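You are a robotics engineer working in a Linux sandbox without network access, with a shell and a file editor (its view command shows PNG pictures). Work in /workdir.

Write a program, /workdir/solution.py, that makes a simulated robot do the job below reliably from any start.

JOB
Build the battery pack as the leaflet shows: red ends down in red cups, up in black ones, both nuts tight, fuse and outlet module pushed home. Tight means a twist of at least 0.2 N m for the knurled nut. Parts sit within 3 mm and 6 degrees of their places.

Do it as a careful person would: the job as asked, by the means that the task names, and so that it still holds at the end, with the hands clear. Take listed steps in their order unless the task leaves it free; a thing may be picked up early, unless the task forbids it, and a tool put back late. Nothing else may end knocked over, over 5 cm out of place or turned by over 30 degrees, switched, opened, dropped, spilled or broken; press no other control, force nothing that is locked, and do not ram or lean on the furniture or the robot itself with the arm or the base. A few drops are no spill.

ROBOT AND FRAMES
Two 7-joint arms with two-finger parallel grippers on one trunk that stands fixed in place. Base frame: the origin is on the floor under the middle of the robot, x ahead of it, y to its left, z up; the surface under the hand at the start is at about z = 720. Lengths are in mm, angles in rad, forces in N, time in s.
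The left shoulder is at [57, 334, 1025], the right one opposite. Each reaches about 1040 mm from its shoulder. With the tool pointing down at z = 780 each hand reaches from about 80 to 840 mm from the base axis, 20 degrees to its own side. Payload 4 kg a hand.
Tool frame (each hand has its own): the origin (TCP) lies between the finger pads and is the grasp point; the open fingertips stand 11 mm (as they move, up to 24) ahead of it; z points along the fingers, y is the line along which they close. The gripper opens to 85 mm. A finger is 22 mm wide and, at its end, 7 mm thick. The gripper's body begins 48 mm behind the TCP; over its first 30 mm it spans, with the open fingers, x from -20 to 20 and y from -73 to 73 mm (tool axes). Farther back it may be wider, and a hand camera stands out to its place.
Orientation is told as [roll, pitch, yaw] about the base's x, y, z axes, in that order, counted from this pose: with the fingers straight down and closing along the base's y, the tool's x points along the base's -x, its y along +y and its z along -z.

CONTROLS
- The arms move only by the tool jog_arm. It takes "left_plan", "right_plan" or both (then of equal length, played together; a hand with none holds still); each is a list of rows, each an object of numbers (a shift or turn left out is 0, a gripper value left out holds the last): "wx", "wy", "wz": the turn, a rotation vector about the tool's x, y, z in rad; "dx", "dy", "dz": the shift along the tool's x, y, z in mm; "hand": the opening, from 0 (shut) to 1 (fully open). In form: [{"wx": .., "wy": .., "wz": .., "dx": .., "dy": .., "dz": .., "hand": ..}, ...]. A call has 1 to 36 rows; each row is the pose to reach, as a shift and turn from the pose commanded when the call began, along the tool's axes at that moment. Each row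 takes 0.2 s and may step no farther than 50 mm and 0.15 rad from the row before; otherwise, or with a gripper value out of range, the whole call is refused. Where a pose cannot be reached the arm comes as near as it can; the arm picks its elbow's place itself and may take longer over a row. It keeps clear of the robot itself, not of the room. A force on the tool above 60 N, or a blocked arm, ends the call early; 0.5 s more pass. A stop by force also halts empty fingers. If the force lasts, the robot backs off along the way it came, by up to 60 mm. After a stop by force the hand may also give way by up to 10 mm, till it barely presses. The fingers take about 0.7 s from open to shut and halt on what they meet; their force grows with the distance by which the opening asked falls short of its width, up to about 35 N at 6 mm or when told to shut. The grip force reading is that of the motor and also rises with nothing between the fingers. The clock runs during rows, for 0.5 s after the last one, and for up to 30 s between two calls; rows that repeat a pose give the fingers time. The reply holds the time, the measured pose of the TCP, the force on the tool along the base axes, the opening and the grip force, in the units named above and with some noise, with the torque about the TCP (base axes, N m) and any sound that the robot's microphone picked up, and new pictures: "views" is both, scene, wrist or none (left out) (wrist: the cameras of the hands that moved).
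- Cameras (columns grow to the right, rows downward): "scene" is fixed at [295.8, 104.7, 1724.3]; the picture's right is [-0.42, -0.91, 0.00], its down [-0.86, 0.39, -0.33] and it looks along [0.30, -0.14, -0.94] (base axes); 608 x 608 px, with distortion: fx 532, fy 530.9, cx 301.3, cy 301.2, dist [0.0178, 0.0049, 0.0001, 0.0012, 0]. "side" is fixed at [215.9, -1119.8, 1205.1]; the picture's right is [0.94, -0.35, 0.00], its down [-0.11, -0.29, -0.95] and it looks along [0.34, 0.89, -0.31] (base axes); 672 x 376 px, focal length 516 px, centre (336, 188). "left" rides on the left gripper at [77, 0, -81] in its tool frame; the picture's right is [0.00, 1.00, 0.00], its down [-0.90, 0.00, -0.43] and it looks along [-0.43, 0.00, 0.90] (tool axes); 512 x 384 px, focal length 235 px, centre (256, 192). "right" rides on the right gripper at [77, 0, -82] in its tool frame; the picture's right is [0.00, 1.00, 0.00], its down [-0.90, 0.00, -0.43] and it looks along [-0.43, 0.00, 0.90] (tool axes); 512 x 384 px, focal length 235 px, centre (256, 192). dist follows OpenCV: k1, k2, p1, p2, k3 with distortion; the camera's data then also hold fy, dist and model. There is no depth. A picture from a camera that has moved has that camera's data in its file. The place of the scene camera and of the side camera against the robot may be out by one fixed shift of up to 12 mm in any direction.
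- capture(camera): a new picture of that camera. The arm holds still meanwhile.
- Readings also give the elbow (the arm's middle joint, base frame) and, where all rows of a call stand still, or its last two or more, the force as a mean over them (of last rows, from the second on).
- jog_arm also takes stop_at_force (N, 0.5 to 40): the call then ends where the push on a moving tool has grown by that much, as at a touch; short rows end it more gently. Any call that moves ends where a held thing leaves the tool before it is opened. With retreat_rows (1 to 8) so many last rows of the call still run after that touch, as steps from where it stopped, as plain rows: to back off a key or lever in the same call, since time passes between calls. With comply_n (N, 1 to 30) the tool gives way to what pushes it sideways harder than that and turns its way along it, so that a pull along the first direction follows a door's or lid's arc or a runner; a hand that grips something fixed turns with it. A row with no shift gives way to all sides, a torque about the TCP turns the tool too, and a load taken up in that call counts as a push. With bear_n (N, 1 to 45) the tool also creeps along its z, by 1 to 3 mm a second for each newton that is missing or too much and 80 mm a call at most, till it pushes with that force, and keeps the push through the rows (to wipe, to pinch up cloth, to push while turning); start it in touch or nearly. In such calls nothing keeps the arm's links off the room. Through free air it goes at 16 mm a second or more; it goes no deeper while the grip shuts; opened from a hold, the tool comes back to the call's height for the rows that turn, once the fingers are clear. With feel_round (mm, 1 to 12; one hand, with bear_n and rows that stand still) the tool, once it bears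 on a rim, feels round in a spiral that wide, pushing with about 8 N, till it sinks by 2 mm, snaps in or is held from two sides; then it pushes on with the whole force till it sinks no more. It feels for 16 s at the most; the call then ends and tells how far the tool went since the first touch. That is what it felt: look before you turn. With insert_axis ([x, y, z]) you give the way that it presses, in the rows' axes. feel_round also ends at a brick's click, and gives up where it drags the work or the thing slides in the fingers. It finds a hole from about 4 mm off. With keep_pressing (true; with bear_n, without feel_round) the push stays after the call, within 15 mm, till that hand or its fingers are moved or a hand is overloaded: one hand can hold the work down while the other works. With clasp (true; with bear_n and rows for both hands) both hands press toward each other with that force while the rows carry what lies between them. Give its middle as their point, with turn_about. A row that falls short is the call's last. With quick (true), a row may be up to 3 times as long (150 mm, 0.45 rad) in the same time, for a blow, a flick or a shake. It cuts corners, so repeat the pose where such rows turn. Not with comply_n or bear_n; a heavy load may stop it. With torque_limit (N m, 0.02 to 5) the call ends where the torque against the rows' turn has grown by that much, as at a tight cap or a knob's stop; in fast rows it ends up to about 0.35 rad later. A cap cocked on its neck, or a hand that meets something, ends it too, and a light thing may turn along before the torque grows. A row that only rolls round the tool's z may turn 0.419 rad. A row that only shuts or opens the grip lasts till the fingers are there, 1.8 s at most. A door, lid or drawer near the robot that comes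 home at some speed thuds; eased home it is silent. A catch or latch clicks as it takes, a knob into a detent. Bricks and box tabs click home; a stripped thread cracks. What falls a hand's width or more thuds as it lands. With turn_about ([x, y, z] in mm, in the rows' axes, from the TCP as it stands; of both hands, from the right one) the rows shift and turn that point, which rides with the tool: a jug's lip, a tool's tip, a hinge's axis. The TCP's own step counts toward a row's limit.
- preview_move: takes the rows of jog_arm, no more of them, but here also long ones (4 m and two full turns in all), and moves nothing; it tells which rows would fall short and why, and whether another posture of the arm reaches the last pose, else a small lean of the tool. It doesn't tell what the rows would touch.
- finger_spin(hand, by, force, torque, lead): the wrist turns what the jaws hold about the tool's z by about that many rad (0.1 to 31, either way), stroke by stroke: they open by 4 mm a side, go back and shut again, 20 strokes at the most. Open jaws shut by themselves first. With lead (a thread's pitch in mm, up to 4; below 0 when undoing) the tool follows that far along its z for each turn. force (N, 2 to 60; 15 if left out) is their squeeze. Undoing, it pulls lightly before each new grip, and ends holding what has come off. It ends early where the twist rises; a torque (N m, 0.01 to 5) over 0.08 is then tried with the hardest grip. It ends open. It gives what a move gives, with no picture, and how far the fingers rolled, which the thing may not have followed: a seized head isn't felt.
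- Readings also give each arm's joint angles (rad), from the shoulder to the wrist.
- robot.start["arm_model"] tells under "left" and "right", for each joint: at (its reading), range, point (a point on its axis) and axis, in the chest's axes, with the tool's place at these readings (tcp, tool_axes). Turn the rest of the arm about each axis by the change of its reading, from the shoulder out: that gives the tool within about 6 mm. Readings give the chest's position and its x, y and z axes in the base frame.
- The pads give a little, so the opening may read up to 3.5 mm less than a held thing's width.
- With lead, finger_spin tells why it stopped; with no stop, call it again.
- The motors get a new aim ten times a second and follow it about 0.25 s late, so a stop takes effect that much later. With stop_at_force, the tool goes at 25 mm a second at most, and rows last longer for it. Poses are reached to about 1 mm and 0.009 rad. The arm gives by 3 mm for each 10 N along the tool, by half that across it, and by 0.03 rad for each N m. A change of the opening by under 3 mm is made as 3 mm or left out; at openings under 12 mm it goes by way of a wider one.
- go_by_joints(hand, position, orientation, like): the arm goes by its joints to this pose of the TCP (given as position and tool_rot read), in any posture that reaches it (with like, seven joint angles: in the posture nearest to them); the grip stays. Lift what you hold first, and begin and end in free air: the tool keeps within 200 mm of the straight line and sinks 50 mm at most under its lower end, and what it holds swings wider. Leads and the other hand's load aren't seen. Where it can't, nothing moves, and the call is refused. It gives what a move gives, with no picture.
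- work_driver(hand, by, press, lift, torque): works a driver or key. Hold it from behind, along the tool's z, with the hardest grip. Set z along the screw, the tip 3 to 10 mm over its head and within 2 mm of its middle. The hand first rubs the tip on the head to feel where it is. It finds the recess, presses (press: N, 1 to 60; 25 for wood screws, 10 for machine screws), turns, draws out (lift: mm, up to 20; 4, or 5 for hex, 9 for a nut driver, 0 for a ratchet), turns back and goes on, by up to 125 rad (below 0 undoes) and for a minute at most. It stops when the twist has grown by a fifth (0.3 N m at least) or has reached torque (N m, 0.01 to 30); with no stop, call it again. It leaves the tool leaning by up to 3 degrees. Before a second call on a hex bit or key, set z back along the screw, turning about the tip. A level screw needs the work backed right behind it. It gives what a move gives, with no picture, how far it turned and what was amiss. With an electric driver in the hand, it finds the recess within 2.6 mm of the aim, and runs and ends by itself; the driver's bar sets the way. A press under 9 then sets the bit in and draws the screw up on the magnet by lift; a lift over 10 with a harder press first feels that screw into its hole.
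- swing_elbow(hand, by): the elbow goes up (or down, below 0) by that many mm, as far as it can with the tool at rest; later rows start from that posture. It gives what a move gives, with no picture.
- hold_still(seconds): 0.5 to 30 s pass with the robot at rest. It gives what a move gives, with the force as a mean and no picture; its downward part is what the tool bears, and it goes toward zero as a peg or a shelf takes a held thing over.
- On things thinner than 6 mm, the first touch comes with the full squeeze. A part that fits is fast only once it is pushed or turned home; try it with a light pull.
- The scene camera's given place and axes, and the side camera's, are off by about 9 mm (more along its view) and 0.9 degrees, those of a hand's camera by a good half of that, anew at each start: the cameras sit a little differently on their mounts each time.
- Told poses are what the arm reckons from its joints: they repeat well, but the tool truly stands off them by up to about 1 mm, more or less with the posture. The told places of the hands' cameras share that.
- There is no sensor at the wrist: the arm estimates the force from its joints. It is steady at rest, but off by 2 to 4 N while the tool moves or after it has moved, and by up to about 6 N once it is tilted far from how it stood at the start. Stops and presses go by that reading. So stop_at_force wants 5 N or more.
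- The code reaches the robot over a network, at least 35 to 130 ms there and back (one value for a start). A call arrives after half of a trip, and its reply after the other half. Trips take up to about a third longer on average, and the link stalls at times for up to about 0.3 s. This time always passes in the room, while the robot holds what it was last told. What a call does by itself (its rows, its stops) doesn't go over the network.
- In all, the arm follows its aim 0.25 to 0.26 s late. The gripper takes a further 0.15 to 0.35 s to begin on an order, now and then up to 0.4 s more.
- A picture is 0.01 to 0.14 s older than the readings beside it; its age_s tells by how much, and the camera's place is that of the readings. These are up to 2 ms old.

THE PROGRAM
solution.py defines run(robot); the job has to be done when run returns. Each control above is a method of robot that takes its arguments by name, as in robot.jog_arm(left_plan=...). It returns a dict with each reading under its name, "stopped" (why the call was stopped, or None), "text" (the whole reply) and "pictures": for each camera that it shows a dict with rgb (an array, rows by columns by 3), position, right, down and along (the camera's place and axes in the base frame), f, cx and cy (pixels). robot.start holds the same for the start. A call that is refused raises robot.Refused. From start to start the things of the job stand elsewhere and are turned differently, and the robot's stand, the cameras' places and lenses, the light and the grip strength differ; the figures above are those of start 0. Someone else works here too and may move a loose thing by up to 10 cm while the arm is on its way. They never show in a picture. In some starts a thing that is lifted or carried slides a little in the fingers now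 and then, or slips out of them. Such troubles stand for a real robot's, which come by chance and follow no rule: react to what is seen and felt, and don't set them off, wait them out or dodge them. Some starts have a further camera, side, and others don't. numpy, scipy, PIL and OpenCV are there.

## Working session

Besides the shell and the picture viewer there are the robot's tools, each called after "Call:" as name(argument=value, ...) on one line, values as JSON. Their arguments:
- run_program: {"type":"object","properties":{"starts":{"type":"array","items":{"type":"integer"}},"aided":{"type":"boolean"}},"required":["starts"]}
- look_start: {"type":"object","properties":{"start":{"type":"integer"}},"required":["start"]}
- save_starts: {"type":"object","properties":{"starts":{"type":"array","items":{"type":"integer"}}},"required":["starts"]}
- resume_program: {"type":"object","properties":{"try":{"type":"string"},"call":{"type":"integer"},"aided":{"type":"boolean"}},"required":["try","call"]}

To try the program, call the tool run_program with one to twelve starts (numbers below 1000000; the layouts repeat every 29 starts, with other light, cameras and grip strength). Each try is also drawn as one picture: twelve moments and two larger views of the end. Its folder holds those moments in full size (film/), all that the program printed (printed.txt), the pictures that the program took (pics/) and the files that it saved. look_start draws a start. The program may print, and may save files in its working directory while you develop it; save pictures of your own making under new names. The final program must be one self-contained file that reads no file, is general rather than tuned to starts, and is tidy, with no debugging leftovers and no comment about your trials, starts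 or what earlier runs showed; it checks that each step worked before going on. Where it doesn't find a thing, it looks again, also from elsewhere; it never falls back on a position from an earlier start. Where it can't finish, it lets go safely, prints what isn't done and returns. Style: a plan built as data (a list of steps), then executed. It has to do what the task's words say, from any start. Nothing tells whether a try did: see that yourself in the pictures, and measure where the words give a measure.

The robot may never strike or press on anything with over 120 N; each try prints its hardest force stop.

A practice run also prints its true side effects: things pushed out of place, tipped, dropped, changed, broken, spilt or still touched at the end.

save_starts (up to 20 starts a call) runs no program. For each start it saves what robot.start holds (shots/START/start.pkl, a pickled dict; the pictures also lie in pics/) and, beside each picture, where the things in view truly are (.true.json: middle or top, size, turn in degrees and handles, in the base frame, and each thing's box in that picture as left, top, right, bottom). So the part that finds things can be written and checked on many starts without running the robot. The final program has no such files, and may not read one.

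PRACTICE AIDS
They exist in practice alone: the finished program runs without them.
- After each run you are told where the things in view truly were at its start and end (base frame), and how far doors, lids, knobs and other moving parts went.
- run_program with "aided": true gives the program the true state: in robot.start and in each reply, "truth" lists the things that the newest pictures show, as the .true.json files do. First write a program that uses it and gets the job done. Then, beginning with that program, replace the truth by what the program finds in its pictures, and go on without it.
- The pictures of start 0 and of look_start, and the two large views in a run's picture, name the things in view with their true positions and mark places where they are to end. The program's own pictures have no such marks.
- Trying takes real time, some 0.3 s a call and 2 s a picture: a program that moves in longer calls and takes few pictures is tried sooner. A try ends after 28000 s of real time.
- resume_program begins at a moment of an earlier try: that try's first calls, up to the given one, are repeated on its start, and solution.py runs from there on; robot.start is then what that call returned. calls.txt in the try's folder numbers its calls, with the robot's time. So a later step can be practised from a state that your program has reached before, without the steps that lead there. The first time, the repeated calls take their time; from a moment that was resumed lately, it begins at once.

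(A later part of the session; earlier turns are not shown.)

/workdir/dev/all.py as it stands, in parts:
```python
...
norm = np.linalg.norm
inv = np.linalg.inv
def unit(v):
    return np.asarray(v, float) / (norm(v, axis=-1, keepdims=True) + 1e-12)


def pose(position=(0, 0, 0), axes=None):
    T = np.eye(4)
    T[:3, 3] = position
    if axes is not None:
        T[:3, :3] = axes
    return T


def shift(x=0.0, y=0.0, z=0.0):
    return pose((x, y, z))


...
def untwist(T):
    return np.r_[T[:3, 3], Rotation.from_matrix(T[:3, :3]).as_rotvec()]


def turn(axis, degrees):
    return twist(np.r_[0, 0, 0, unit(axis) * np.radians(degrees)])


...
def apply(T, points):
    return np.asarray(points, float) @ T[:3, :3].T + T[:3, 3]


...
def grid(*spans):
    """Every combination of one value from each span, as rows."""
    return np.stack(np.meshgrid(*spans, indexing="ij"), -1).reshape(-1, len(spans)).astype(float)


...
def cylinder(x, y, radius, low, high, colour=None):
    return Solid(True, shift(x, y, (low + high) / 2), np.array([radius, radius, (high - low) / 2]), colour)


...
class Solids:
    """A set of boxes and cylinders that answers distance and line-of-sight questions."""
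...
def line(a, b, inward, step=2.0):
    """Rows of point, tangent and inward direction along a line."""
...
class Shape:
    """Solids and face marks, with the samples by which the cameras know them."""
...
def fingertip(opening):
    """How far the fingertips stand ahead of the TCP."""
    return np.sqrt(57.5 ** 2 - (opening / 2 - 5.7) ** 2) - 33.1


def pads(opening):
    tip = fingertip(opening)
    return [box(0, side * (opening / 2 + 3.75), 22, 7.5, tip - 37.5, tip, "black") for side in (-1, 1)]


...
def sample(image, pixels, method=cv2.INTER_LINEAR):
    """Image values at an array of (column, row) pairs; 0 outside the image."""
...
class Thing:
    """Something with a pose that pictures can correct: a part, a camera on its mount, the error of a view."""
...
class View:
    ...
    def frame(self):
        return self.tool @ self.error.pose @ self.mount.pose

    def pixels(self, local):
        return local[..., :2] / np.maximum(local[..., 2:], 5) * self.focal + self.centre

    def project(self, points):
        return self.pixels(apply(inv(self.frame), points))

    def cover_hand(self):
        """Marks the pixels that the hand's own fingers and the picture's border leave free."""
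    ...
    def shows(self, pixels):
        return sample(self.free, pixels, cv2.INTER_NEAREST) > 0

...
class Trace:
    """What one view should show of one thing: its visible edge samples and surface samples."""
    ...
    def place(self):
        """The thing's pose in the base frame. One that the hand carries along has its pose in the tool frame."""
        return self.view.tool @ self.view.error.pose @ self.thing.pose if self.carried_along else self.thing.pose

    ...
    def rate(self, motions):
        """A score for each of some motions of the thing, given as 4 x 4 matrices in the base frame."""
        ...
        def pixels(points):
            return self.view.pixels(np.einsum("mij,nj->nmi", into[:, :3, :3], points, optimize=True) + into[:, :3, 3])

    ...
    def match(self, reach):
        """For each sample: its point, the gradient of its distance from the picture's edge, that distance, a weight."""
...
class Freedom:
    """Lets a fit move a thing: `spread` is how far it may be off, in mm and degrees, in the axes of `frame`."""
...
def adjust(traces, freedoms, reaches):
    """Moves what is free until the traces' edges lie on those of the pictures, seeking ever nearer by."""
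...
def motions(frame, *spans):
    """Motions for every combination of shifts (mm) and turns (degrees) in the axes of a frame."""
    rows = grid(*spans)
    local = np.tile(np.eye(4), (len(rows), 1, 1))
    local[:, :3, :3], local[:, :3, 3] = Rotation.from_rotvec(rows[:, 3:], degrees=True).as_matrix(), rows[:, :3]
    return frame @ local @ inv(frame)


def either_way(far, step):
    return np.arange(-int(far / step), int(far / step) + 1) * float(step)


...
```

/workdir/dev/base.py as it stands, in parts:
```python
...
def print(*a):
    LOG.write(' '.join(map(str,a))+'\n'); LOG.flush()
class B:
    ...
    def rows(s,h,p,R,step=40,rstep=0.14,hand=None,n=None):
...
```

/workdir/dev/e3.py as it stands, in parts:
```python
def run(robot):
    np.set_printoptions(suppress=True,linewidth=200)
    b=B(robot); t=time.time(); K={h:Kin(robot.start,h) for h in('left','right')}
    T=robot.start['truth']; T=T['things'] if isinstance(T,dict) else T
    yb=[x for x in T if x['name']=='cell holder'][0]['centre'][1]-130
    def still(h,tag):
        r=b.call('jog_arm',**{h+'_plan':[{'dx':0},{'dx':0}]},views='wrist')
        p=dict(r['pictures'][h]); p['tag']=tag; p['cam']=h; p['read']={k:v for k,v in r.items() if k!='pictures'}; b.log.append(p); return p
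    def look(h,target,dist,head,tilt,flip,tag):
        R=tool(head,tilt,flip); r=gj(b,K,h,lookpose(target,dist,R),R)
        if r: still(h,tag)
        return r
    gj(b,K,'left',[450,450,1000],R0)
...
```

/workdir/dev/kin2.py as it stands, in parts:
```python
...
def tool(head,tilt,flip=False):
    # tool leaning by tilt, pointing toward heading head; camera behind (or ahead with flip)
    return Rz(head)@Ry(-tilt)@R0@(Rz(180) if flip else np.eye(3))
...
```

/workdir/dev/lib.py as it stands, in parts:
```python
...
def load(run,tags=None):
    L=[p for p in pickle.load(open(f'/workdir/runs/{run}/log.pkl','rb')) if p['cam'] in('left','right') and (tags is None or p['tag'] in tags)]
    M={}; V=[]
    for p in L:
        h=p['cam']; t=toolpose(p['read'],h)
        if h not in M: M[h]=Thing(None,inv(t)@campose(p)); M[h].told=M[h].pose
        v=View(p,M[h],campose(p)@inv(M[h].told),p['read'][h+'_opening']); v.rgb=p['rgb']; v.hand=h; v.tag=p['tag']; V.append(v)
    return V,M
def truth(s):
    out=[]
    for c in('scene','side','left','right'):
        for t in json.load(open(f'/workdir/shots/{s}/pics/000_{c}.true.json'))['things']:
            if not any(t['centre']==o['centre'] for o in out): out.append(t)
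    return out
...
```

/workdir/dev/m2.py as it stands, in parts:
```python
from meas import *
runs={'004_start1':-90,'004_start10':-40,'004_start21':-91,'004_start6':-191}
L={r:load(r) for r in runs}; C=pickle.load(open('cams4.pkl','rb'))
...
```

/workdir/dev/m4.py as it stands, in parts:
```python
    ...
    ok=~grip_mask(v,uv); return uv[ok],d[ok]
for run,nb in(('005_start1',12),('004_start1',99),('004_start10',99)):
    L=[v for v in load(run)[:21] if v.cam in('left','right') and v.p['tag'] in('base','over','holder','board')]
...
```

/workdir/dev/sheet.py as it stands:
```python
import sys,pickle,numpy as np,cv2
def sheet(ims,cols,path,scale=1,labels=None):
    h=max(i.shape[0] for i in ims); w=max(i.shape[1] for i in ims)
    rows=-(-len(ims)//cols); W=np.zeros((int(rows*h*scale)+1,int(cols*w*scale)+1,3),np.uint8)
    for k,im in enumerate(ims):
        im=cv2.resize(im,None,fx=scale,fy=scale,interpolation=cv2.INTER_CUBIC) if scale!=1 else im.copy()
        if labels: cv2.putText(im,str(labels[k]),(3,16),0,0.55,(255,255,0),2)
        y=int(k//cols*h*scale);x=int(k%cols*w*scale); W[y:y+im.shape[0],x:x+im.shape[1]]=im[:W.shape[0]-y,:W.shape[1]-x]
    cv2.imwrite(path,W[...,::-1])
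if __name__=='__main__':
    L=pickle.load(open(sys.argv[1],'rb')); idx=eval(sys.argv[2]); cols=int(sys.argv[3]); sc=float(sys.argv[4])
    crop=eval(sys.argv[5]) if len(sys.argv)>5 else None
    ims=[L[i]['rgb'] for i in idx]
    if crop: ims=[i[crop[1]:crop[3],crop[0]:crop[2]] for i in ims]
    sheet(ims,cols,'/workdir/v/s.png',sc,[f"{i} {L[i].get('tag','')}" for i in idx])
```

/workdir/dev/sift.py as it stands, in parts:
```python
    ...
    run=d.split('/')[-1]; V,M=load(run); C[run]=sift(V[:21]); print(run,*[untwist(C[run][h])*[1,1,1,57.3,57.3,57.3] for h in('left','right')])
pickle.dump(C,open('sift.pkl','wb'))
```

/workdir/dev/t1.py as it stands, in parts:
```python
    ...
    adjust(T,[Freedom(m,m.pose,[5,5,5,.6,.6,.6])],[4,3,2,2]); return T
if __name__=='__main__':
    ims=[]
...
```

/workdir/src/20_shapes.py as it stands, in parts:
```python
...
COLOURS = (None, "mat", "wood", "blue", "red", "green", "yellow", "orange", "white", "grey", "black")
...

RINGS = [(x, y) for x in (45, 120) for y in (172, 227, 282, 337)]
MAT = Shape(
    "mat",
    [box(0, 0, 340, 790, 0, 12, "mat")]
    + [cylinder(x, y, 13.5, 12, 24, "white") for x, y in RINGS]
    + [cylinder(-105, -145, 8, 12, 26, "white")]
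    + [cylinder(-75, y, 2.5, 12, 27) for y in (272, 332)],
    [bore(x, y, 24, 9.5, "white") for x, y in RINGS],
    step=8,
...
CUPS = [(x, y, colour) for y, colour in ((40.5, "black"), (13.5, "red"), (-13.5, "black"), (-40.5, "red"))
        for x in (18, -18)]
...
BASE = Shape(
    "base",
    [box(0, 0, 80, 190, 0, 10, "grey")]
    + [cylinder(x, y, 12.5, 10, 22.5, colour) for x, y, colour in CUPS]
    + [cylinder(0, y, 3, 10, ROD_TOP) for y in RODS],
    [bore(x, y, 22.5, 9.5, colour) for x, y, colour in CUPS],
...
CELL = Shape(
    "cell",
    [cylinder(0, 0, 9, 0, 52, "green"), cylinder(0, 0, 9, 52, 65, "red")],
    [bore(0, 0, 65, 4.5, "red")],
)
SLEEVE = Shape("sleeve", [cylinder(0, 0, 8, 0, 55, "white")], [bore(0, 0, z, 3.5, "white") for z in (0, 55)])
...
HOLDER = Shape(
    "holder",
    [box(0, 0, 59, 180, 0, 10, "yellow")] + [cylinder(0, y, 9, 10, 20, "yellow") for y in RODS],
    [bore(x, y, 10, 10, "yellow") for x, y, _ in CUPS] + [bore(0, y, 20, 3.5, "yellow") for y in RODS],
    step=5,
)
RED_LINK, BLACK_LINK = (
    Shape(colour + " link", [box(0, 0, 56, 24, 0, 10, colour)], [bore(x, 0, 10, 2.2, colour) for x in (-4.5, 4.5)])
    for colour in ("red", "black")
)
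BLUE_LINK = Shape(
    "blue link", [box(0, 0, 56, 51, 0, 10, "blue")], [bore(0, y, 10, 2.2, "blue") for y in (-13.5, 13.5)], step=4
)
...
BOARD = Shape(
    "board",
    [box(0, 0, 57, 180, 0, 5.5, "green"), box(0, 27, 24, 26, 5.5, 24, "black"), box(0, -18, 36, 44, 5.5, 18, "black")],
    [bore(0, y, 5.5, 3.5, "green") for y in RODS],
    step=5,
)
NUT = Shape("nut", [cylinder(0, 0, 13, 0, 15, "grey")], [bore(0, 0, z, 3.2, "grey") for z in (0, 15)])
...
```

View /workdir/v/s.png

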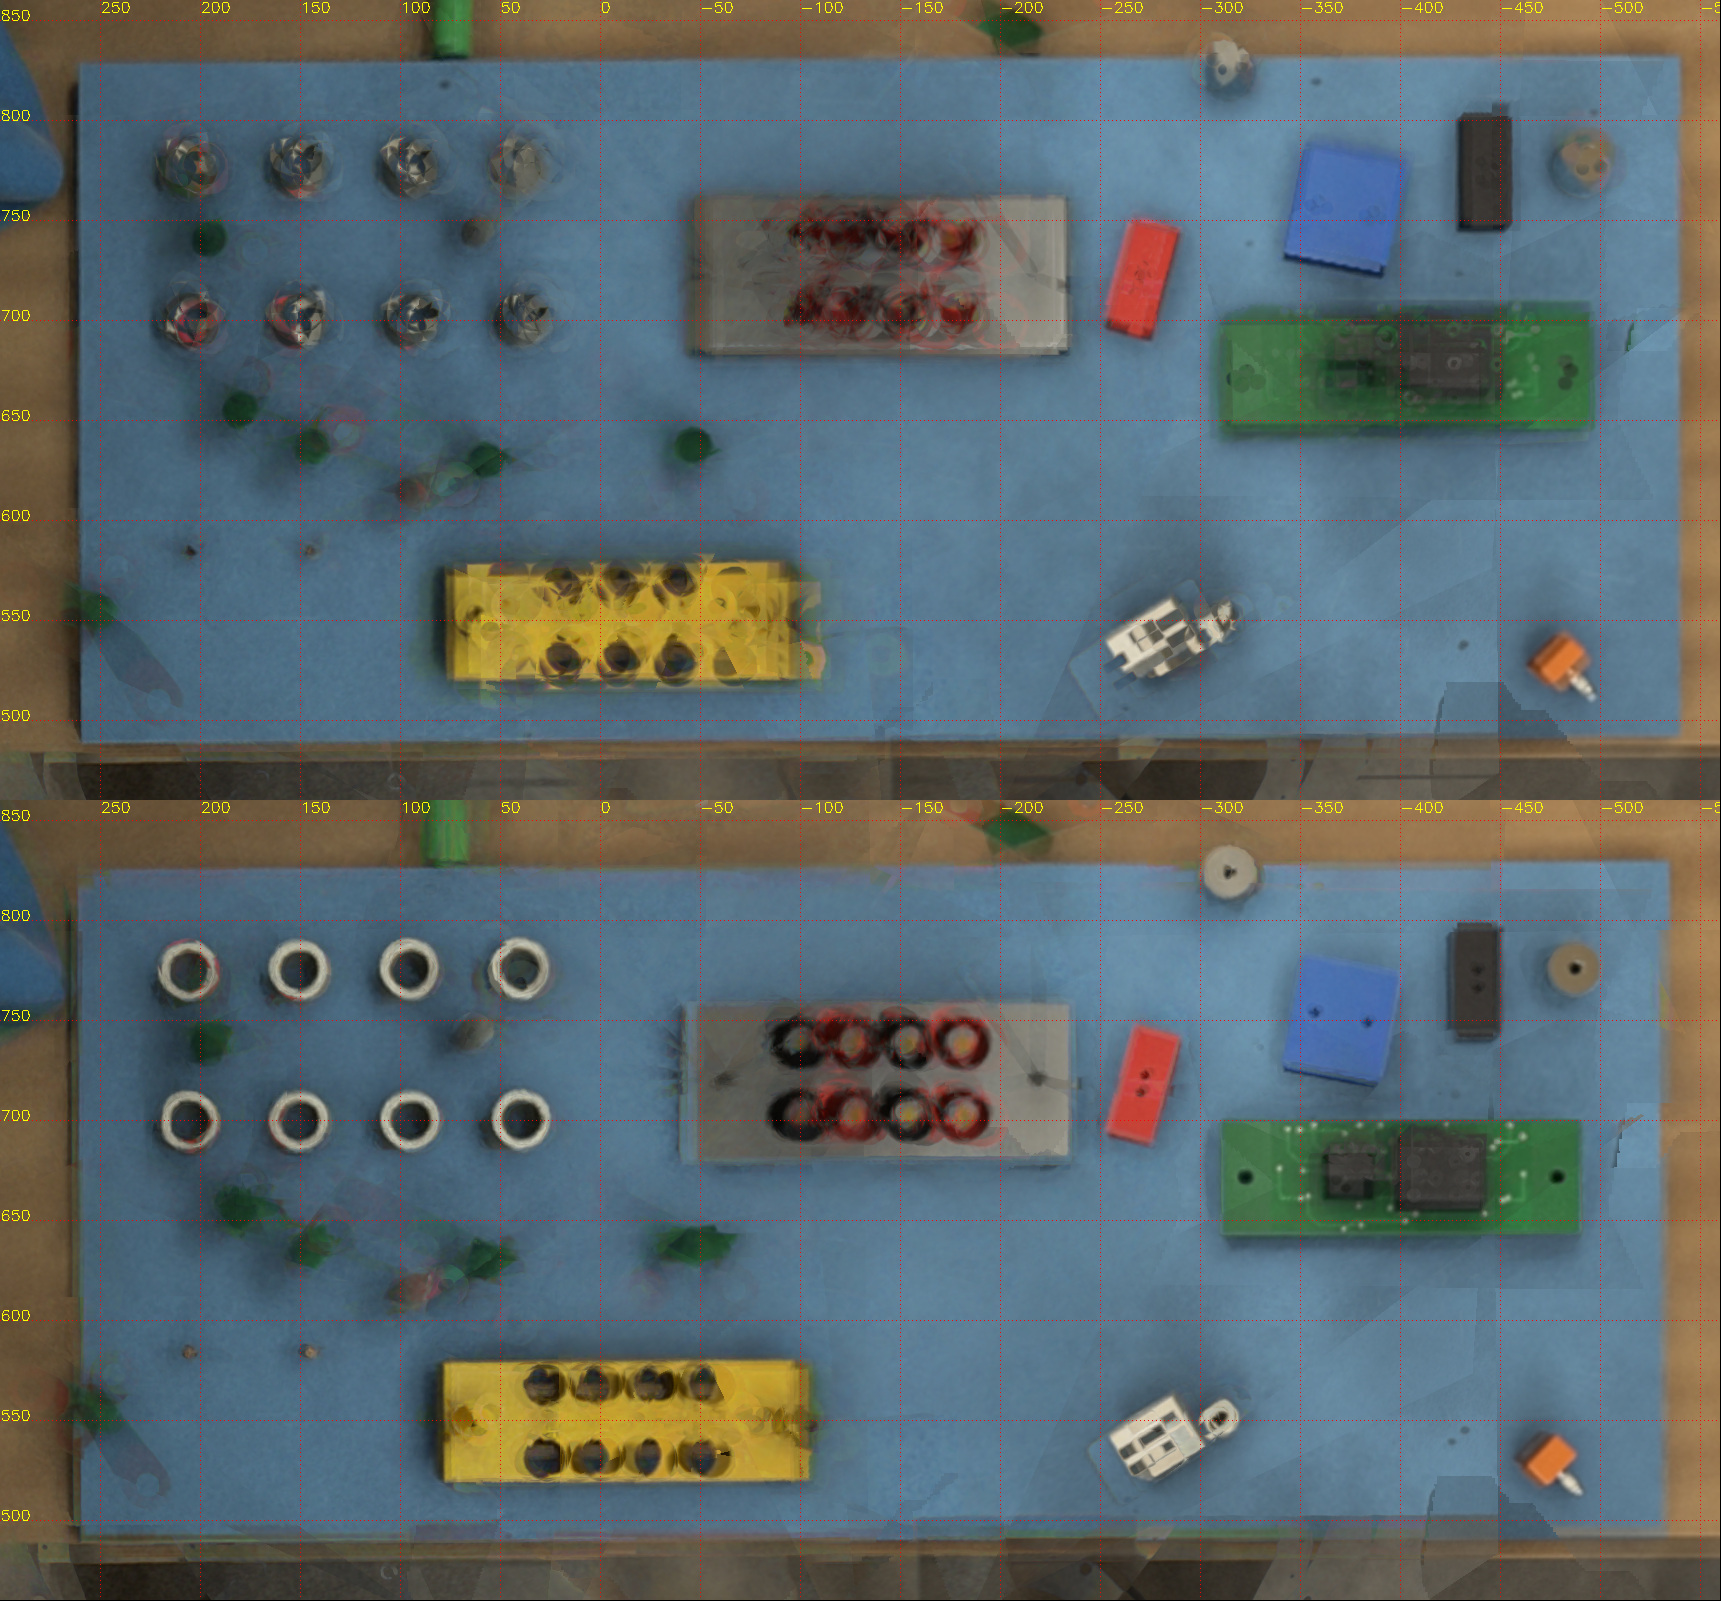

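```bash
cd /workdir; python3 - <<'E'
s=open('src/20_shapes.py').read()
s=s.replace("for x in (45, 120) for y in (172, 227, 282, 337)","for x in (40, 115) for y in (180, 235, 290, 345)").replace("340, 790","340, 800").replace("13.5, 12, 24","15, 12, 24").replace("cylinder(-105, -145, 8, 12, 26","cylinder(-110, -170, 8, 12, 28").replace("(272, 332)","(285, 345)").replace("24, 9.5, \"white\"","24, 10, \"white\"")
open('src/20_shapes.py','w').write(s)
E
cd dev; cat > cal.py <<'E'
from lib import *
C=pickle.load(open('sift.pkl','rb'))
SH={'lithium cell':CELL,'spacer sleeve':SLEEVE,'red link':RED_LINK,'blue link':BLUE_LINK,'black link':BLACK_LINK,'knurled nut':NUT}
def level(t,sp): return Freedom(t,pose(t.middle),sp)
def world(s):
    T=truth(s); yh=[t for t in T if t['name']=='cell holder'][0]['centre'][1]
    W=[Thing(MAT,shift(660,yh-130,720)),Thing(BASE,shift(720,yh-130,732)),Thing(HOLDER,shift(550,yh,740)),Thing(BOARD,shift(670,yh-390,740))]; P=[]
    for t in T:
        if t['name'] in SH and t['tilt']==0:
            sh=SH[t['name']]; z=732 if t['foot_top_z'][0]>726 else 720
            P.append(Thing(sh,shift(*t['centre'][:2],z)@turn(Z,t['yaw']+90)))
    return W,P
def traces(V,t,all): 
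    o=Solids([s for u in all if u is not t for s in u.solids]); return [x for x in (Trace(v,t,o) for v in V) if len(x.rows)>15]
def calib(run,tags=None):
    s=int(run.split('start')[1]); V,M=load(run,tags); W,P=world(s)
    for h in M: M[h].pose=M[h].told@C[run.replace('003','006')][h]
    for v in V: v.cover_hand()
    F=[Freedom(m,m.pose,[2,2,2,.3,.3,.3]) for m in M.values()]+[Freedom(v.error,np.eye(4),[.4,.4,.4,.05,.05,.05]) for v in V]+[level(t,[1,1,.02,0,0,.2]) for t in W]
    T=[x for t in W for x in traces(V,t,W+P)]; adjust(T,F,[3,3,2,2,1.5,1.5])
    for t in P:
        x=traces(V,t,W+P); adjust(x,[level(t,[1,1,0,0,0,1])],[2,1.5,1.5]); T+=x
    return V,M,W,P,T
def edge_report(T,shape,group=None):
    D={}
    for t in T:
        if t.thing.shape.name!=shape.name or not len(t.rows): continue
        p,d,r,w=t.match(2); d=d@t.place()[:3,:3]
        for e in np.unique(t.edge):
            k=t.edge==e; rows=t.rows[k]
            if e>=len(shape.edges): key=('flank',COLOURS[t.row_colour[k][0]])
            else: key=(group(e) if group else e,)
            inw=rows[:,6:].copy(); vert=abs(rows[0,5])>.9
            if vert and e<len(shape.edges): a=np.sign(inw*X); b=np.sign(inw*Y)
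            else: inw[:,2]=0; a=unit(inw); b=0*a+Z
            D.setdefault(key,[]).append(np.c_[(d[k]*a).sum(1),(d[k]*b).sum(1),r[k],w[k],rows[:,:3],0*r[k]+vert])
    for key,A in D.items():
        A=np.vstack(A); x=np.zeros(2)
        for sc in(1,.7,.5,.5):
            w=A[:,3]/(1+((A[:,2]+A[:,:2]@x)/sc)**2); x=-np.linalg.solve(A[:,:2].T@(A[:,:2]*w[:,None])+.3*np.eye(2),A[:,:2].T@(w*A[:,2]))
        if len(A)>40 and not(A[0,7] and key[0]!='flank'): print(shape.name,key,'at',A[:,4:7].mean(0).round(0),'inward %.2f up %.2f'%tuple(x),'n',len(A),'w %.2f'%w.mean())
if __name__=='__main__':
    TT=[]; R={}
    for run in ['004_start1','004_start10','004_start21','004_start6']+['006_start%d'%s for s in(0,1,2,3,4,8,9,13,14,16,17,21)]:
        t0=time.time(); V,M,W,P,T=calib(run); TT+=T; R[run]={h:M[h].pose for h in M}
        print(run,*[untwist(inv(m.told)@m.pose)*[1,1,1,57.3,57.3,57.3] for m in M.values()],np.std([untwist(v.error.pose) for v in V],0)[:3],W[1].pose[:2,3],'%.1f'%(time.time()-t0))
        for v in V: del v.rgb
    pickle.dump(R,open('mounts.pkl','wb'))
    edge_report(TT,MAT,lambda e:e if e<12 or 28<=e<34 else('ringlow','ringtop')[e%2] if e<28 else 'bore')
    edge_report(TT,BASE,lambda e:e if e<12 else ('cuplow','cuptop')[e%2]+CUPS[(e-12)//2][2] if e<28 else ('rodlow','rodtop')[e%2] if e<32 else 'bore'+CUPS[e-32][2])
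    edge_report(TT,HOLDER,lambda e:e if e<12 else ('bosslow','bosstop')[e%2] if e<16 else 'cellbore' if e<24 else 'rodbore')
    for sh in(BOARD,CELL,SLEEVE,NUT,RED_LINK,BLUE_LINK): edge_report(TT,sh)
E
python3 cal.py
```

```text
004_start1 [ 2.92 -2.59 -1.67  0.34 -0.26 -0.5 ] [-1.21 -0.65  8.05 -0.01  0.71 -0.19] [0.46 0.73 0.32] [720.21 -89.9 ] 2.0
004_start10 [ 0.3   0.13  0.55 -0.09 -0.01  0.32] [-2.53 -0.34 -9.06 -0.14  0.06  0.33] [0.5  0.59 0.27] [720.02 -40.44] 2.1
004_start21 [ 1.44  1.58  3.26  0.27 -0.16 -0.2 ] [-7.47  2.33 -6.65 -0.29  0.26 -0.34] [0.71 0.66 0.29] [719.68 -91.36] 2.1
004_start6 [-1.86 -2.77 -2.    0.08 -0.09 -0.52] [ 4.87  1.56 -2.28  0.42  0.43 -0.2 ] [0.47 0.58 0.37] [ 718.9  -190.68] 1.9
006_start0 [ 3.27  4.4  -5.79 -0.59 -0.06  0.5 ] [-1.4  -3.26 -8.41 -0.03 -0.07 -0.09] [0.34 0.35 0.25] [719.41 -39.81] 1.3
006_start1 [ 3.28 -3.63 -1.86  0.21 -0.26 -0.4 ] [-0.68 -0.6   8.44  0.03  0.57 -0.13] [0.3  0.5  0.23] [720.54 -89.89] 1.3
006_start2 [ 3.76 -5.31  4.56 -0.19 -0.45  0.23] [-0.57 -6.85  3.89 -0.05  0.14  0.13] [0.28 0.41 0.3 ] [720.02 -40.02] 1.4
006_start3 [-1.78 -0.37 -2.68 -0.39  0.36 -0.31] [ 1.22  0.22 -0.6   0.4  -0.31 -0.59] [0.35 0.38 0.24] [ 720.49 -140.04] 1.3
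006_start4 [ 3.52  0.57 -1.25 -0.08 -0.38  0.12] [ 1.36  3.05 -1.23  0.27  0.16  0.23] [0.45 0.84 0.3 ] [719.86 -90.5 ] 1.3
006_start8 [ 1.61  4.16  2.37 -0.34 -0.46 -0.18] [ -0.92  -4.2  -13.91  -0.54   0.43  -0.35] [0.31 0.37 0.21] [720.28 -90.28] 1.3
006_start9 [ 1.   -3.95  1.18 -0.1   0.19  0.29] [ 2.55  4.71 -3.4  -0.16  0.17  0.02] [0.36 0.64 0.15] [ 719.93 -140.5 ] 1.3
006_start13 [ 2.1   0.5   7.03  0.33 -0.34  0.3 ] [ 1.01 -1.06 15.59  0.22 -0.06 -0.11] [0.37 0.4  0.31] [720.06   9.93] 1.3
006_start14 [-0.32 -2.99  3.98 -0.35  0.31  0.15] [  0.65   2.42 -10.48   0.59  -0.49  -0.19] [0.34 0.54 0.18] [719.7  -90.82] 1.4
006_start16 [-0.36  2.55 -4.6   0.3   0.58 -0.04] [ -4.16   3.28 -15.03   0.43   0.09   0.32] [0.35 0.56 0.3 ] [ 720.04 -189.99] 1.2
006_start17 [ 3.49 -4.07 -1.89 -0.05 -0.1  -0.19] [  1.22  -1.82 -15.08  -0.14   0.65  -0.15] [0.34 0.34 0.26] [720.07 -90.44] 1.4
006_start21 [ 0.97  0.91  3.6   0.12 -0.15 -0.29] [-7.33  2.57 -6.83 -0.23  0.22 -0.47] [0.41 0.55 0.18] [719.78 -91.07] 1.3
mat (np.int64(7),) at [ 17. 400.  12.] inward -0.27 up -1.36 n 1350 w 0.40
mat (np.int64(10),) at [170. -38.  12.] inward 0.25 up 0.21 n 3053 w 0.33
mat ('ringlow',) at [ 73. 246.  12.] inward 1.07 up -1.34 n 12710 w 0.19
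mat ('ringtop',) at [ 77. 249.  24.] inward 0.46 up 0.88 n 22517 w 0.51
mat ('bore',) at [ 77. 249.  24.] inward -0.19 up 0.30 n 14925 w 0.58
mat ('flank', 'white') at [ 41. 167.  18.] inward 0.75 up 0.00 n 6076 w 0.34
mat (np.int64(3),) at [-170.  -24.   12.] inward -0.22 up 0.12 n 2067 w 0.40
mat (np.int64(30),) at [-75. 285.  12.] inward -0.30 up 0.17 n 285 w 0.19
mat ('flank', None) at [-75. 313.  19.] inward -0.40 up -0.00 n 1066 w 0.16
mat (np.int64(32),) at [-75. 344.  12.] inward -0.26 up 0.02 n 252 w 0.19
mat (np.int64(33),) at [-75. 345.  27.] inward 0.01 up -1.73 n 389 w 0.10
mat (np.int64(4),) at [  21. -400.   12.] inward 0.01 up 0.60 n 2027 w 0.32
mat (np.int64(28),) at [-109. -170.   12.] inward 0.48 up 0.36 n 1156 w 0.10
mat (np.int64(29),) at [-110. -170.   28.] inward -0.07 up 2.94 n 2066 w 0.41
mat (np.int64(2),) at [  29. -400.    0.] inward 0.07 up 0.69 n 195 w 0.37
mat (np.int64(1),) at [-170.  -17.    0.] inward 0.17 up -0.02 n 450 w 0.33
mat (np.int64(31),) at [-75. 285.  27.] inward -0.09 up -1.51 n 462 w 0.13
mat (np.int64(6),) at [  4. 400.   0.] inward 0.55 up 2.24 n 291 w 0.38
base (np.int64(1),) at [-40.   4.   0.] inward 1.51 up -0.09 n 2029 w 0.09
base (np.int64(3),) at [-40.   3.  10.] inward 0.35 up -1.55 n 3547 w 0.41
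base (np.int64(4),) at [ -1. -95.  10.] inward 0.41 up -0.89 n 2776 w 0.44
base (np.int64(7),) at [-1. 95. 10.] inward 0.37 up -1.61 n 3610 w 0.40
base (np.int64(10),) at [40.  6. 10.] inward 0.56 up -0.76 n 2917 w 0.34
base ('cuplowblack',) at [-5. 21. 10.] inward 0.14 up -0.48 n 5202 w 0.52
base ('cuptopblack',) at [-0. 16. 22.] inward 0.14 up 0.31 n 12454 w 0.27
base ('cuplowred',) at [ -5. -18.  10.] inward 0.01 up -0.19 n 4611 w 0.50
base ('cuptopred',) at [ -0. -11.  22.] inward -0.44 up 0.60 n 11827 w 0.31
base ('rodlow',) at [-1.  9. 10.] inward 0.31 up -0.41 n 1026 w 0.22
base ('rodtop',) at [  0.  -4. 114.] inward 0.04 up 0.01 n 743 w 0.04
base ('boreblack',) at [-0. 16. 22.] inward -0.08 up -1.04 n 9540 w 0.24
base ('borered',) at [  0. -11.  22.] inward -0.37 up -0.61 n 9137 w 0.38
base ('flank', 'black') at [-1. 16. 16.] inward 0.03 up 0.00 n 3109 w 0.44
base ('flank', 'red') at [ -1. -12.  16.] inward -0.12 up 0.00 n 2893 w 0.39
base ('flank', None) at [-0.  5. 55.] inward 0.13 up -0.00 n 9857 w 0.20
base (np.int64(2),) at [ -1. -95.   0.] inward 1.37 up 0.31 n 1652 w 0.09
base (np.int64(6),) at [-1. 95.  0.] inward 2.01 up -1.78 n 2422 w 0.06
base (np.int64(9),) at [40.  5.  0.] inward 0.70 up 0.12 n 354 w 0.32
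holder (np.int64(2),) at [  2. -90.   0.] inward 0.41 up -0.01 n 1328 w 0.45
holder (np.int64(3),) at [-30.  -2.  10.] inward -0.22 up -0.42 n 3064 w 0.47
holder (np.int64(4),) at [  2. -90.  10.] inward -0.09 up -0.02 n 2465 w 0.56
holder (np.int64(7),) at [ 1. 90. 10.] inward -0.05 up -0.42 n 1849 w 0.53
holder (np.int64(10),) at [30. -6. 10.] inward -0.16 up -0.48 n 4107 w 0.49
holder ('bosslow',) at [  1. -10.  10.] inward 0.18 up 0.20 n 2738 w 0.42
holder ('bosstop',) at [  0. -12.  20.] inward -0.01 up 0.17 n 4704 w 0.34
holder ('cellbore',) at [ 2. -2. 10.] inward -0.20 up -0.11 n 22012 w 0.55
holder ('rodbore',) at [  0. -14.  20.] inward -0.14 up -0.34 n 1862 w 0.58
holder ('flank', 'yellow') at [  0. -10.  15.] inward 0.15 up -0.00 n 1355 w 0.24
holder (np.int64(9),) at [30. -8.  0.] inward 0.20 up 1.00 n 2404 w 0.26
holder (np.int64(1),) at [-30.   2.   0.] inward 0.22 up 0.26 n 1257 w 0.46
holder (np.int64(6),) at [ 1. 90.  0.] inward 1.18 up -1.74 n 1054 w 0.26
board (np.int64(1),) at [-28.   5.   0.] inward 0.85 up 1.94 n 2671 w 0.17
board (np.int64(3),) at [-28.   6.   6.] inward 0.10 up -0.55 n 4298 w 0.30
board (np.int64(6),) at [-0. 90.  0.] inward 0.16 up 0.89 n 2190 w 0.09
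board (np.int64(7),) at [-0. 90.  6.] inward 0.13 up -0.18 n 3676 w 0.39
board (np.int64(10),) at [28.  8.  6.] inward 0.15 up -0.14 n 4125 w 0.30
board (np.int64(13),) at [-12.  27.   6.] inward 0.10 up 0.83 n 818 w 0.34
board (np.int64(15),) at [-12.  27.  24.] inward 0.16 up -0.28 n 1241 w 0.31
board (np.int64(18),) at [-0. 40.  6.] inward 0.03 up 1.05 n 761 w 0.33
board (np.int64(19),) at [ 0. 40. 24.] inward 0.09 up -0.01 n 1197 w 0.33
board (np.int64(22),) at [12. 27. 24.] inward 0.01 up 0.43 n 1236 w 0.27
board (np.int64(36),) at [-0. 78.  6.] inward -0.23 up -0.10 n 1444 w 0.45
board (np.int64(9),) at [28. 14.  0.] inward 0.13 up 4.48 n 1049 w 0.23
board (np.int64(34),) at [ 18. -18.  18.] inward 0.05 up -0.10 n 2027 w 0.29
board (np.int64(4),) at [ -0. -90.   6.] inward 0.11 up 0.01 n 2234 w 0.42
board (np.int64(16),) at [-0. 14. 24.] inward 0.05 up 0.16 n 1110 w 0.23
board (np.int64(25),) at [-18. -18.   6.] inward 0.29 up 0.91 n 1332 w 0.29
board (np.int64(27),) at [-18. -18.  18.] inward 0.11 up -1.11 n 2108 w 0.27
board (np.int64(28),) at [ -0. -40.  18.] inward 0.19 up -0.73 n 1612 w 0.29
board (np.int64(30),) at [-1.  4.  6.] inward -0.07 up 1.29 n 633 w 0.32
board (np.int64(31),) at [-0.  4. 18.] inward 0.19 up -0.89 n 1605 w 0.27
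board (np.int64(37),) at [ -0. -78.   6.] inward -0.09 up 0.03 n 960 w 0.43
board (np.int64(14),) at [-0. 14.  6.] inward 0.10 up 0.45 n 499 w 0.36
board (np.int64(21),) at [12. 27.  6.] inward 0.52 up 0.84 n 544 w 0.34
board (np.int64(33),) at [ 18. -18.   6.] inward -0.07 up 0.35 n 817 w 0.34
board (np.int64(2),) at [ -0. -90.   0.] inward 0.01 up 0.91 n 448 w 0.15
board (np.int64(26),) at [ -0. -40.   6.] inward -0.16 up 1.04 n 478 w 0.38
cell (np.int64(0),) at [-0.  0.  0.] inward 0.27 up 0.08 n 10357 w 0.28
cell ('flank', 'green') at [ 0. -0. 25.] inward 0.33 up 0.00 n 32945 w 0.27
cell (np.int64(1),) at [-0.  0. 52.] inward 0.20 up 0.35 n 8794 w 0.02
cell (np.int64(2),) at [-0.  0. 52.] inward 0.21 up 0.49 n 8794 w 0.29
cell ('flank', 'red') at [ 0. -0. 58.] inward 0.04 up 0.00 n 6625 w 0.44
cell (np.int64(3),) at [-0. -0. 65.] inward -0.03 up -0.81 n 14713 w 0.35
cell (np.int64(4),) at [-0.  0. 65.] inward -0.41 up -0.42 n 7340 w 0.41
sleeve (np.int64(0),) at [-1. -0.  0.] inward 0.16 up -0.57 n 2154 w 0.16
sleeve (np.int64(1),) at [-0. -0. 55.] inward -0.25 up -0.20 n 3129 w 0.57
sleeve (np.int64(3),) at [-0. -0. 55.] inward -0.24 up -1.21 n 1380 w 0.57
sleeve ('flank', 'white') at [-0. -0. 26.] inward 0.01 up 0.00 n 7541 w 0.33
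nut (np.int64(0),) at [0. 0. 0.] inward 1.17 up 0.09 n 2380 w 0.04
nut (np.int64(1),) at [ 0. -0. 15.] inward 0.06 up 0.25 n 4177 w 0.38
nut (np.int64(3),) at [ 0. -0. 15.] inward -0.31 up 0.19 n 996 w 0.50
nut ('flank', 'grey') at [ 0. -0.  7.] inward 0.29 up -0.00 n 1293 w 0.21
red link (np.int64(1),) at [-28.   0.   0.] inward 0.17 up 1.70 n 722 w 0.36
red link (np.int64(3),) at [-28.  -0.  10.] inward -0.04 up 0.08 n 1356 w 0.52
red link (np.int64(4),) at [  0. -12.  10.] inward -0.10 up 0.15 n 3498 w 0.57
red link (np.int64(6),) at [-0. 12.  0.] inward 0.30 up 1.67 n 1374 w 0.29
red link (np.int64(7),) at [-0. 12. 10.] inward -0.03 up 0.10 n 3326 w 0.55
red link (np.int64(10),) at [28. -0. 10.] inward -0.00 up 0.13 n 1347 w 0.54
red link (np.int64(12),) at [-5. -0. 10.] inward 0.01 up 0.52 n 1278 w 0.52
red link (np.int64(13),) at [ 5. -0. 10.] inward 0.00 up 0.48 n 1287 w 0.52
red link (np.int64(9),) at [28. -0.  0.] inward 0.29 up 1.17 n 488 w 0.37
red link (np.int64(2),) at [  0. -12.   0.] inward 0.37 up 1.23 n 2032 w 0.35
blue link (np.int64(1),) at [-28.   0.   0.] inward 0.77 up 0.76 n 1985 w 0.15
blue link (np.int64(3),) at [-28.   0.  10.] inward 0.19 up -0.18 n 2919 w 0.32
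blue link (np.int64(4),) at [  0. -26.  10.] inward 0.26 up 0.40 n 3378 w 0.25
blue link (np.int64(6),) at [ 0. 26.  0.] inward 0.88 up 0.70 n 2049 w 0.12
blue link (np.int64(7),) at [ 0. 26. 10.] inward 0.10 up 0.10 n 3506 w 0.31
blue link (np.int64(10),) at [28.  0. 10.] inward 0.32 up 0.13 n 2991 w 0.24
blue link (np.int64(12),) at [ -0. -13.  10.] inward 0.11 up 0.27 n 1299 w 0.41
blue link (np.int64(13),) at [ 0. 14. 10.] inward 0.11 up 0.26 n 1318 w 0.40
blue link (np.int64(2),) at [ -0. -26.   0.] inward 0.80 up 0.72 n 1346 w 0.14
blue link (np.int64(9),) at [28.  0.  0.] inward 0.73 up 0.64 n 645 w 0.14
```

```bash
cd /workdir/dev; cat > t3.py <<'E'
from lib import *
R=pickle.load(open('mounts.pkl','rb')); A={}
res=.1
zs=np.arange(20,-35,-res)
planes={'inner+':grid(zs,np.arange(-18,18,res),[42.6])[:,[1,2,0]],'inner-':grid(zs,np.arange(-18,18,res),[-42.6])[:,[1,2,0]],'side+':grid(zs,np.arange(32,62,res),[11])[:,[2,1,0]],'side-':grid(zs,-np.arange(32,62,res),[11])[:,[2,1,0]]}
for run in R:
    V,M=load(run)
    for v in V:
        v.mount.pose=R[run][v.hand]
        for k,P in planes.items(): A[k]=A.get(k,0)+sample(v.rgb.astype(np.float32),v.pixels(apply(inv(v.mount.pose),P)),cv2.INTER_CUBIC)
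ims=[]
for k,a in A.items():
    im=(a/a.max()*255).clip(0,255).astype(np.uint8).reshape(len(zs),-1,3)
    for z in(10,0,-10,-20,-30): im[int((20-z)/res),::3]=(255,0,0); cv2.putText(im,str(z),(0,int((20-z)/res)),0,.5,(255,255,0),1)
    for x in((-11,0,11) if k[0]=='i' else(42.6,50)): im[::3,int((x+(18 if k[0]=='i' else -32))/res)]=(255,0,0)
    ims.append(im)
sheet(ims,4,'/workdir/v/s.png',1.3,list(A))
E
python3 t3.py
```

```text
(no output)
```

View /workdir/v/s.png

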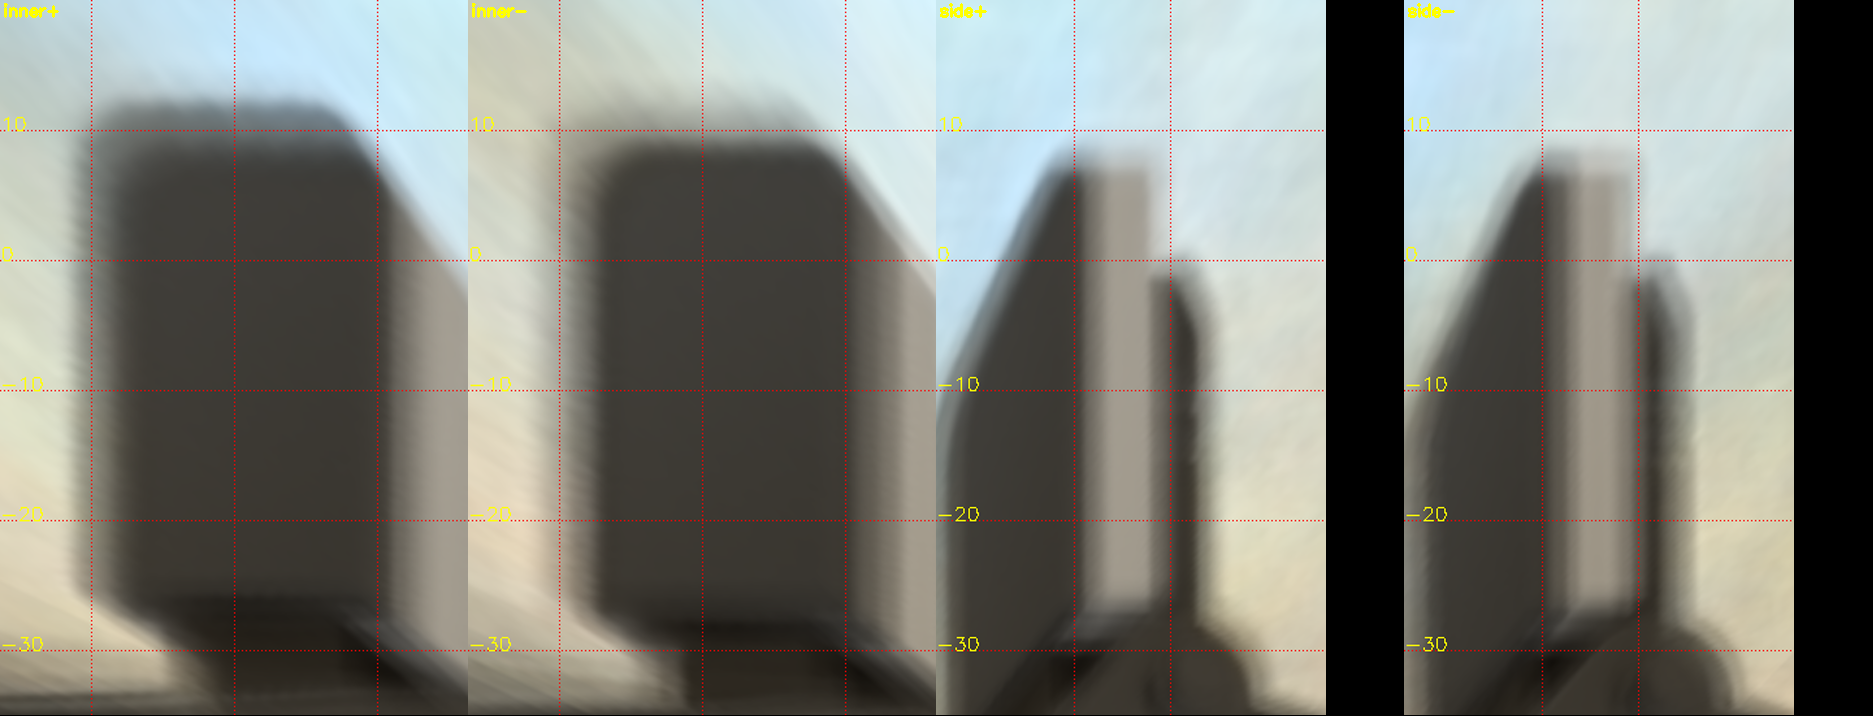

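```bash
cd /workdir/dev; cat > t4.py <<'E'
from lib import *
R=pickle.load(open('mounts.pkl','rb'))
def PADS(w,d):
    sh=Shape('pads',pads(w)); sh.body=Solids([]); tip=fingertip(w); h=w/2; E=[]
    for s in(-1,1):
        E+=[line((-d[0],s*h,tip-32),(-d[0],s*h,tip-3),(1,s,0),1),line((-8,s*h,tip-d[1]),(7,s*h,tip-d[1]),(0,s,-1),1),line((11,s*(h+.5),tip-d[2]),(11,s*(h+6.5),tip-d[2]),(-1,0,-1),.4),
            line((11,s*(h+d[3]),tip-34),(11,s*(h+d[3]),tip-5),(0,-s,0),2),line((11,s*(h+d[4]),tip-34),(11,s*(h+d[4]),tip-4),(0,-s,0),2)]
    sh.edges=[(e,'black' if i%5<3 else None) for i,e in enumerate(E)]; return sh
d=np.array([10.3,.6,2.6,1.0,6.9]); D=[]
for run in R:
    V,M=load(run)
    for h,m in M.items(): m.pose=R[run][h]; D.append((run,h,m,[v for v in V if v.mount is m][:4]))
for it in range(4):
    S=[];Q=[]
    for run,h,m,V in D:
        m.pose=R[run][h]; T=[Trace(v,Thing(PADS(v.opening,d)),carried_along=True) for v in V]
        mo=motions(np.eye(4),either_way(3,.5),either_way(3,.3),either_way(3,.5),[0],[0],[0]); t=T[0]; m.pose=inv(mo[t.rate(t.view.tool@mo@inv(t.view.tool)).argmax()])@m.pose
        adjust(T,[Freedom(m,m.pose,[5,5,5,.01,.01,.01])],[2,1.5,1.5]); S.append(m.pose[:3,3]-R[run][h][:3,3])
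        q=np.zeros((5,2))
        for t in T:
            p,g,r,w=t.match(1.5); g=g@t.place()[:3,:3]
            for k in range(5):
                i=t.edge%5==k; sg=np.sign(t.rows[i,1:2]); dd=[-X,-Z,-Z,sg*Y,sg*Y][k]; a=(g[i]*dd).sum(1); q[k]+=[-(w[i]*a*r[i]).sum(),(w[i]*a*a).sum()]
        Q.append(q[:,0]/q[:,1])
    S=np.array(S); Q=np.array(Q); print(d,'shift',S.mean(0),S.std(0),'res',np.median(Q,0),Q.std(0))
    # move dims so that the mean shift vanishes
    sx,_,sz=S.mean(0); d=d+np.median(Q,0)+[sx,sz,sz-sx*1.4,sx*43/66,sx*50/66]
for (run,h,m,V),s in zip(D,S): print(run,h,s,end=' | ')
E
python3 t4.py
```

```text
[10.3  0.6  2.6  1.   6.9] shift [0.23 0.16 0.01] [0.67 0.77 0.42] res [-0.02 -0.25  0.39  0.6   0.03] [0.03 0.07 0.14 0.36 0.07]
[10.51  0.36  2.67  1.75  7.11] shift [0.23 0.16 0.14] [0.68 0.77 0.4 ] res [-0.21 -0.15  0.23 -0.01 -0.17] [0.1  0.04 0.08 0.07 0.03]
[10.53  0.35  2.73  1.89  7.11] shift [0.27 0.17 0.1 ] [0.67 0.77 0.4 ] res [-0.28 -0.1   0.15 -0.12 -0.14] [0.09 0.04 0.08 0.08 0.03]
[10.52  0.35  2.6   1.94  7.18] shift [0.33 0.17 0.12] [0.68 0.77 0.4 ] res [-0.33 -0.12  0.17 -0.14 -0.16] [0.1  0.04 0.08 0.08 0.04]
004_start1 right [ 1.43 -0.1   0.47] | 004_start1 left [0.3  0.87 0.41] | 004_start10 right [ 1.08 -0.66  1.51] | 004_start10 left [0.97 0.76 0.19] | 004_start21 right [0.68 0.62 0.51] | 004_start21 left [-0.97  0.52 -0.11] | 004_start6 right [-0.39  0.66  0.36] | 004_start6 left [1.07 0.94 0.29] | 006_start0 right [-1.    0.61  0.3 ] | 006_start0 left [ 0.08 -1.19  0.09] | 006_start1 right [ 0.29 -0.89  0.77] | 006_start1 left [ 0.19  0.96 -0.43] | 006_start2 right [ 0.12 -0.83  0.08] | 006_start2 left [1.02 0.43 0.18] | 006_start3 right [ 0.78  1.22 -0.11] | 006_start3 left [-0.26 -0.21  0.1 ] | 006_start4 right [-0.08  1.3  -0.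  ] | 006_start4 left [-0.17 -0.78 -0.48] | 006_start8 right [1.04 0.39 0.12] | 006_start8 left [-0.63  0.41 -0.23] | 006_start9 right [ 1.32 -0.51  0.31] | 006_start9 left [ 0.18  1.23 -0.2 ] | 006_start13 right [-0.25 -0.46 -0.2 ] | 006_start13 left [ 0.78 -0.54 -0.02] | 006_start14 right [-0.27  0.94  0.09] | 006_start14 left [ 0.32 -0.73  0.26] | 006_start16 right [ 1.13 -1.03 -0.33] | 006_start16 left [1.02 1.28 0.09] | 006_start17 right [ 0.38 -0.73 -0.47] | 006_start17 left [0.69 0.51 0.69] | 006_start21 right [0.65 0.47 0.02] | 006_start21 left [-0.93 -0.06 -0.33] | 
```

```bash
cd /workdir/dev; cat > t5.py <<'E'
from lib import *
R=pickle.load(open('mounts.pkl','rb'))
def crops(run,cal,P,n,r=34):
    V,M=load(run)
    for h,m in M.items(): m.pose=R[cal][h]
    out=[]
    for v in sorted(V,key=lambda v:norm(v.frame[:3,3]-P)):
        v.cover_hand(); u=v.project(np.array([P],float))
        if v.shows(u)[0] and len(out)<n:
            w=unit(P-v.frame[:3,3]); a=unit(np.cross(w,v.frame[:3,1]))*-1; b=np.cross(w,a); g=grid(np.linspace(-r,r,300),np.linspace(-r,r,300))
            out.append(sample(v.rgb,v.project(P+g[:,1:]*a+g[:,:1]*b),cv2.INTER_CUBIC).reshape(300,300,3))
    return out+[out[0]*0]*(n-len(out))
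if __name__=='__main__':
    ims=crops('005_start1','006_start1',np.array([850,-375,728]),3)+crops('005_start1','006_start1',np.array([890,-315,733]),3)
    ims+=crops('006_start3','006_start3',np.array([528,-478,740]),3)+crops('006_start3','006_start3',np.array([540,-283,748]),3)
    ims+=crops('003_start0','006_start0',np.array([812,-255,740]),2)+crops('003_start0','006_start0',np.array([560,-400,748]),2)+crops('005_start21','006_start21',np.array([850,-330,733]),2)
    ims+=crops('005_start1','006_start1',np.array([531,-314,740]),2)+crops('006_start21','006_start21',np.array([850,-330,733]),2)+crops('006_start2','006_start2',np.array([550,-220,742]),2)
    sheet(ims,6,'/workdir/v/s.png')
E
python3 t5.py
```

```text
(no output)
```

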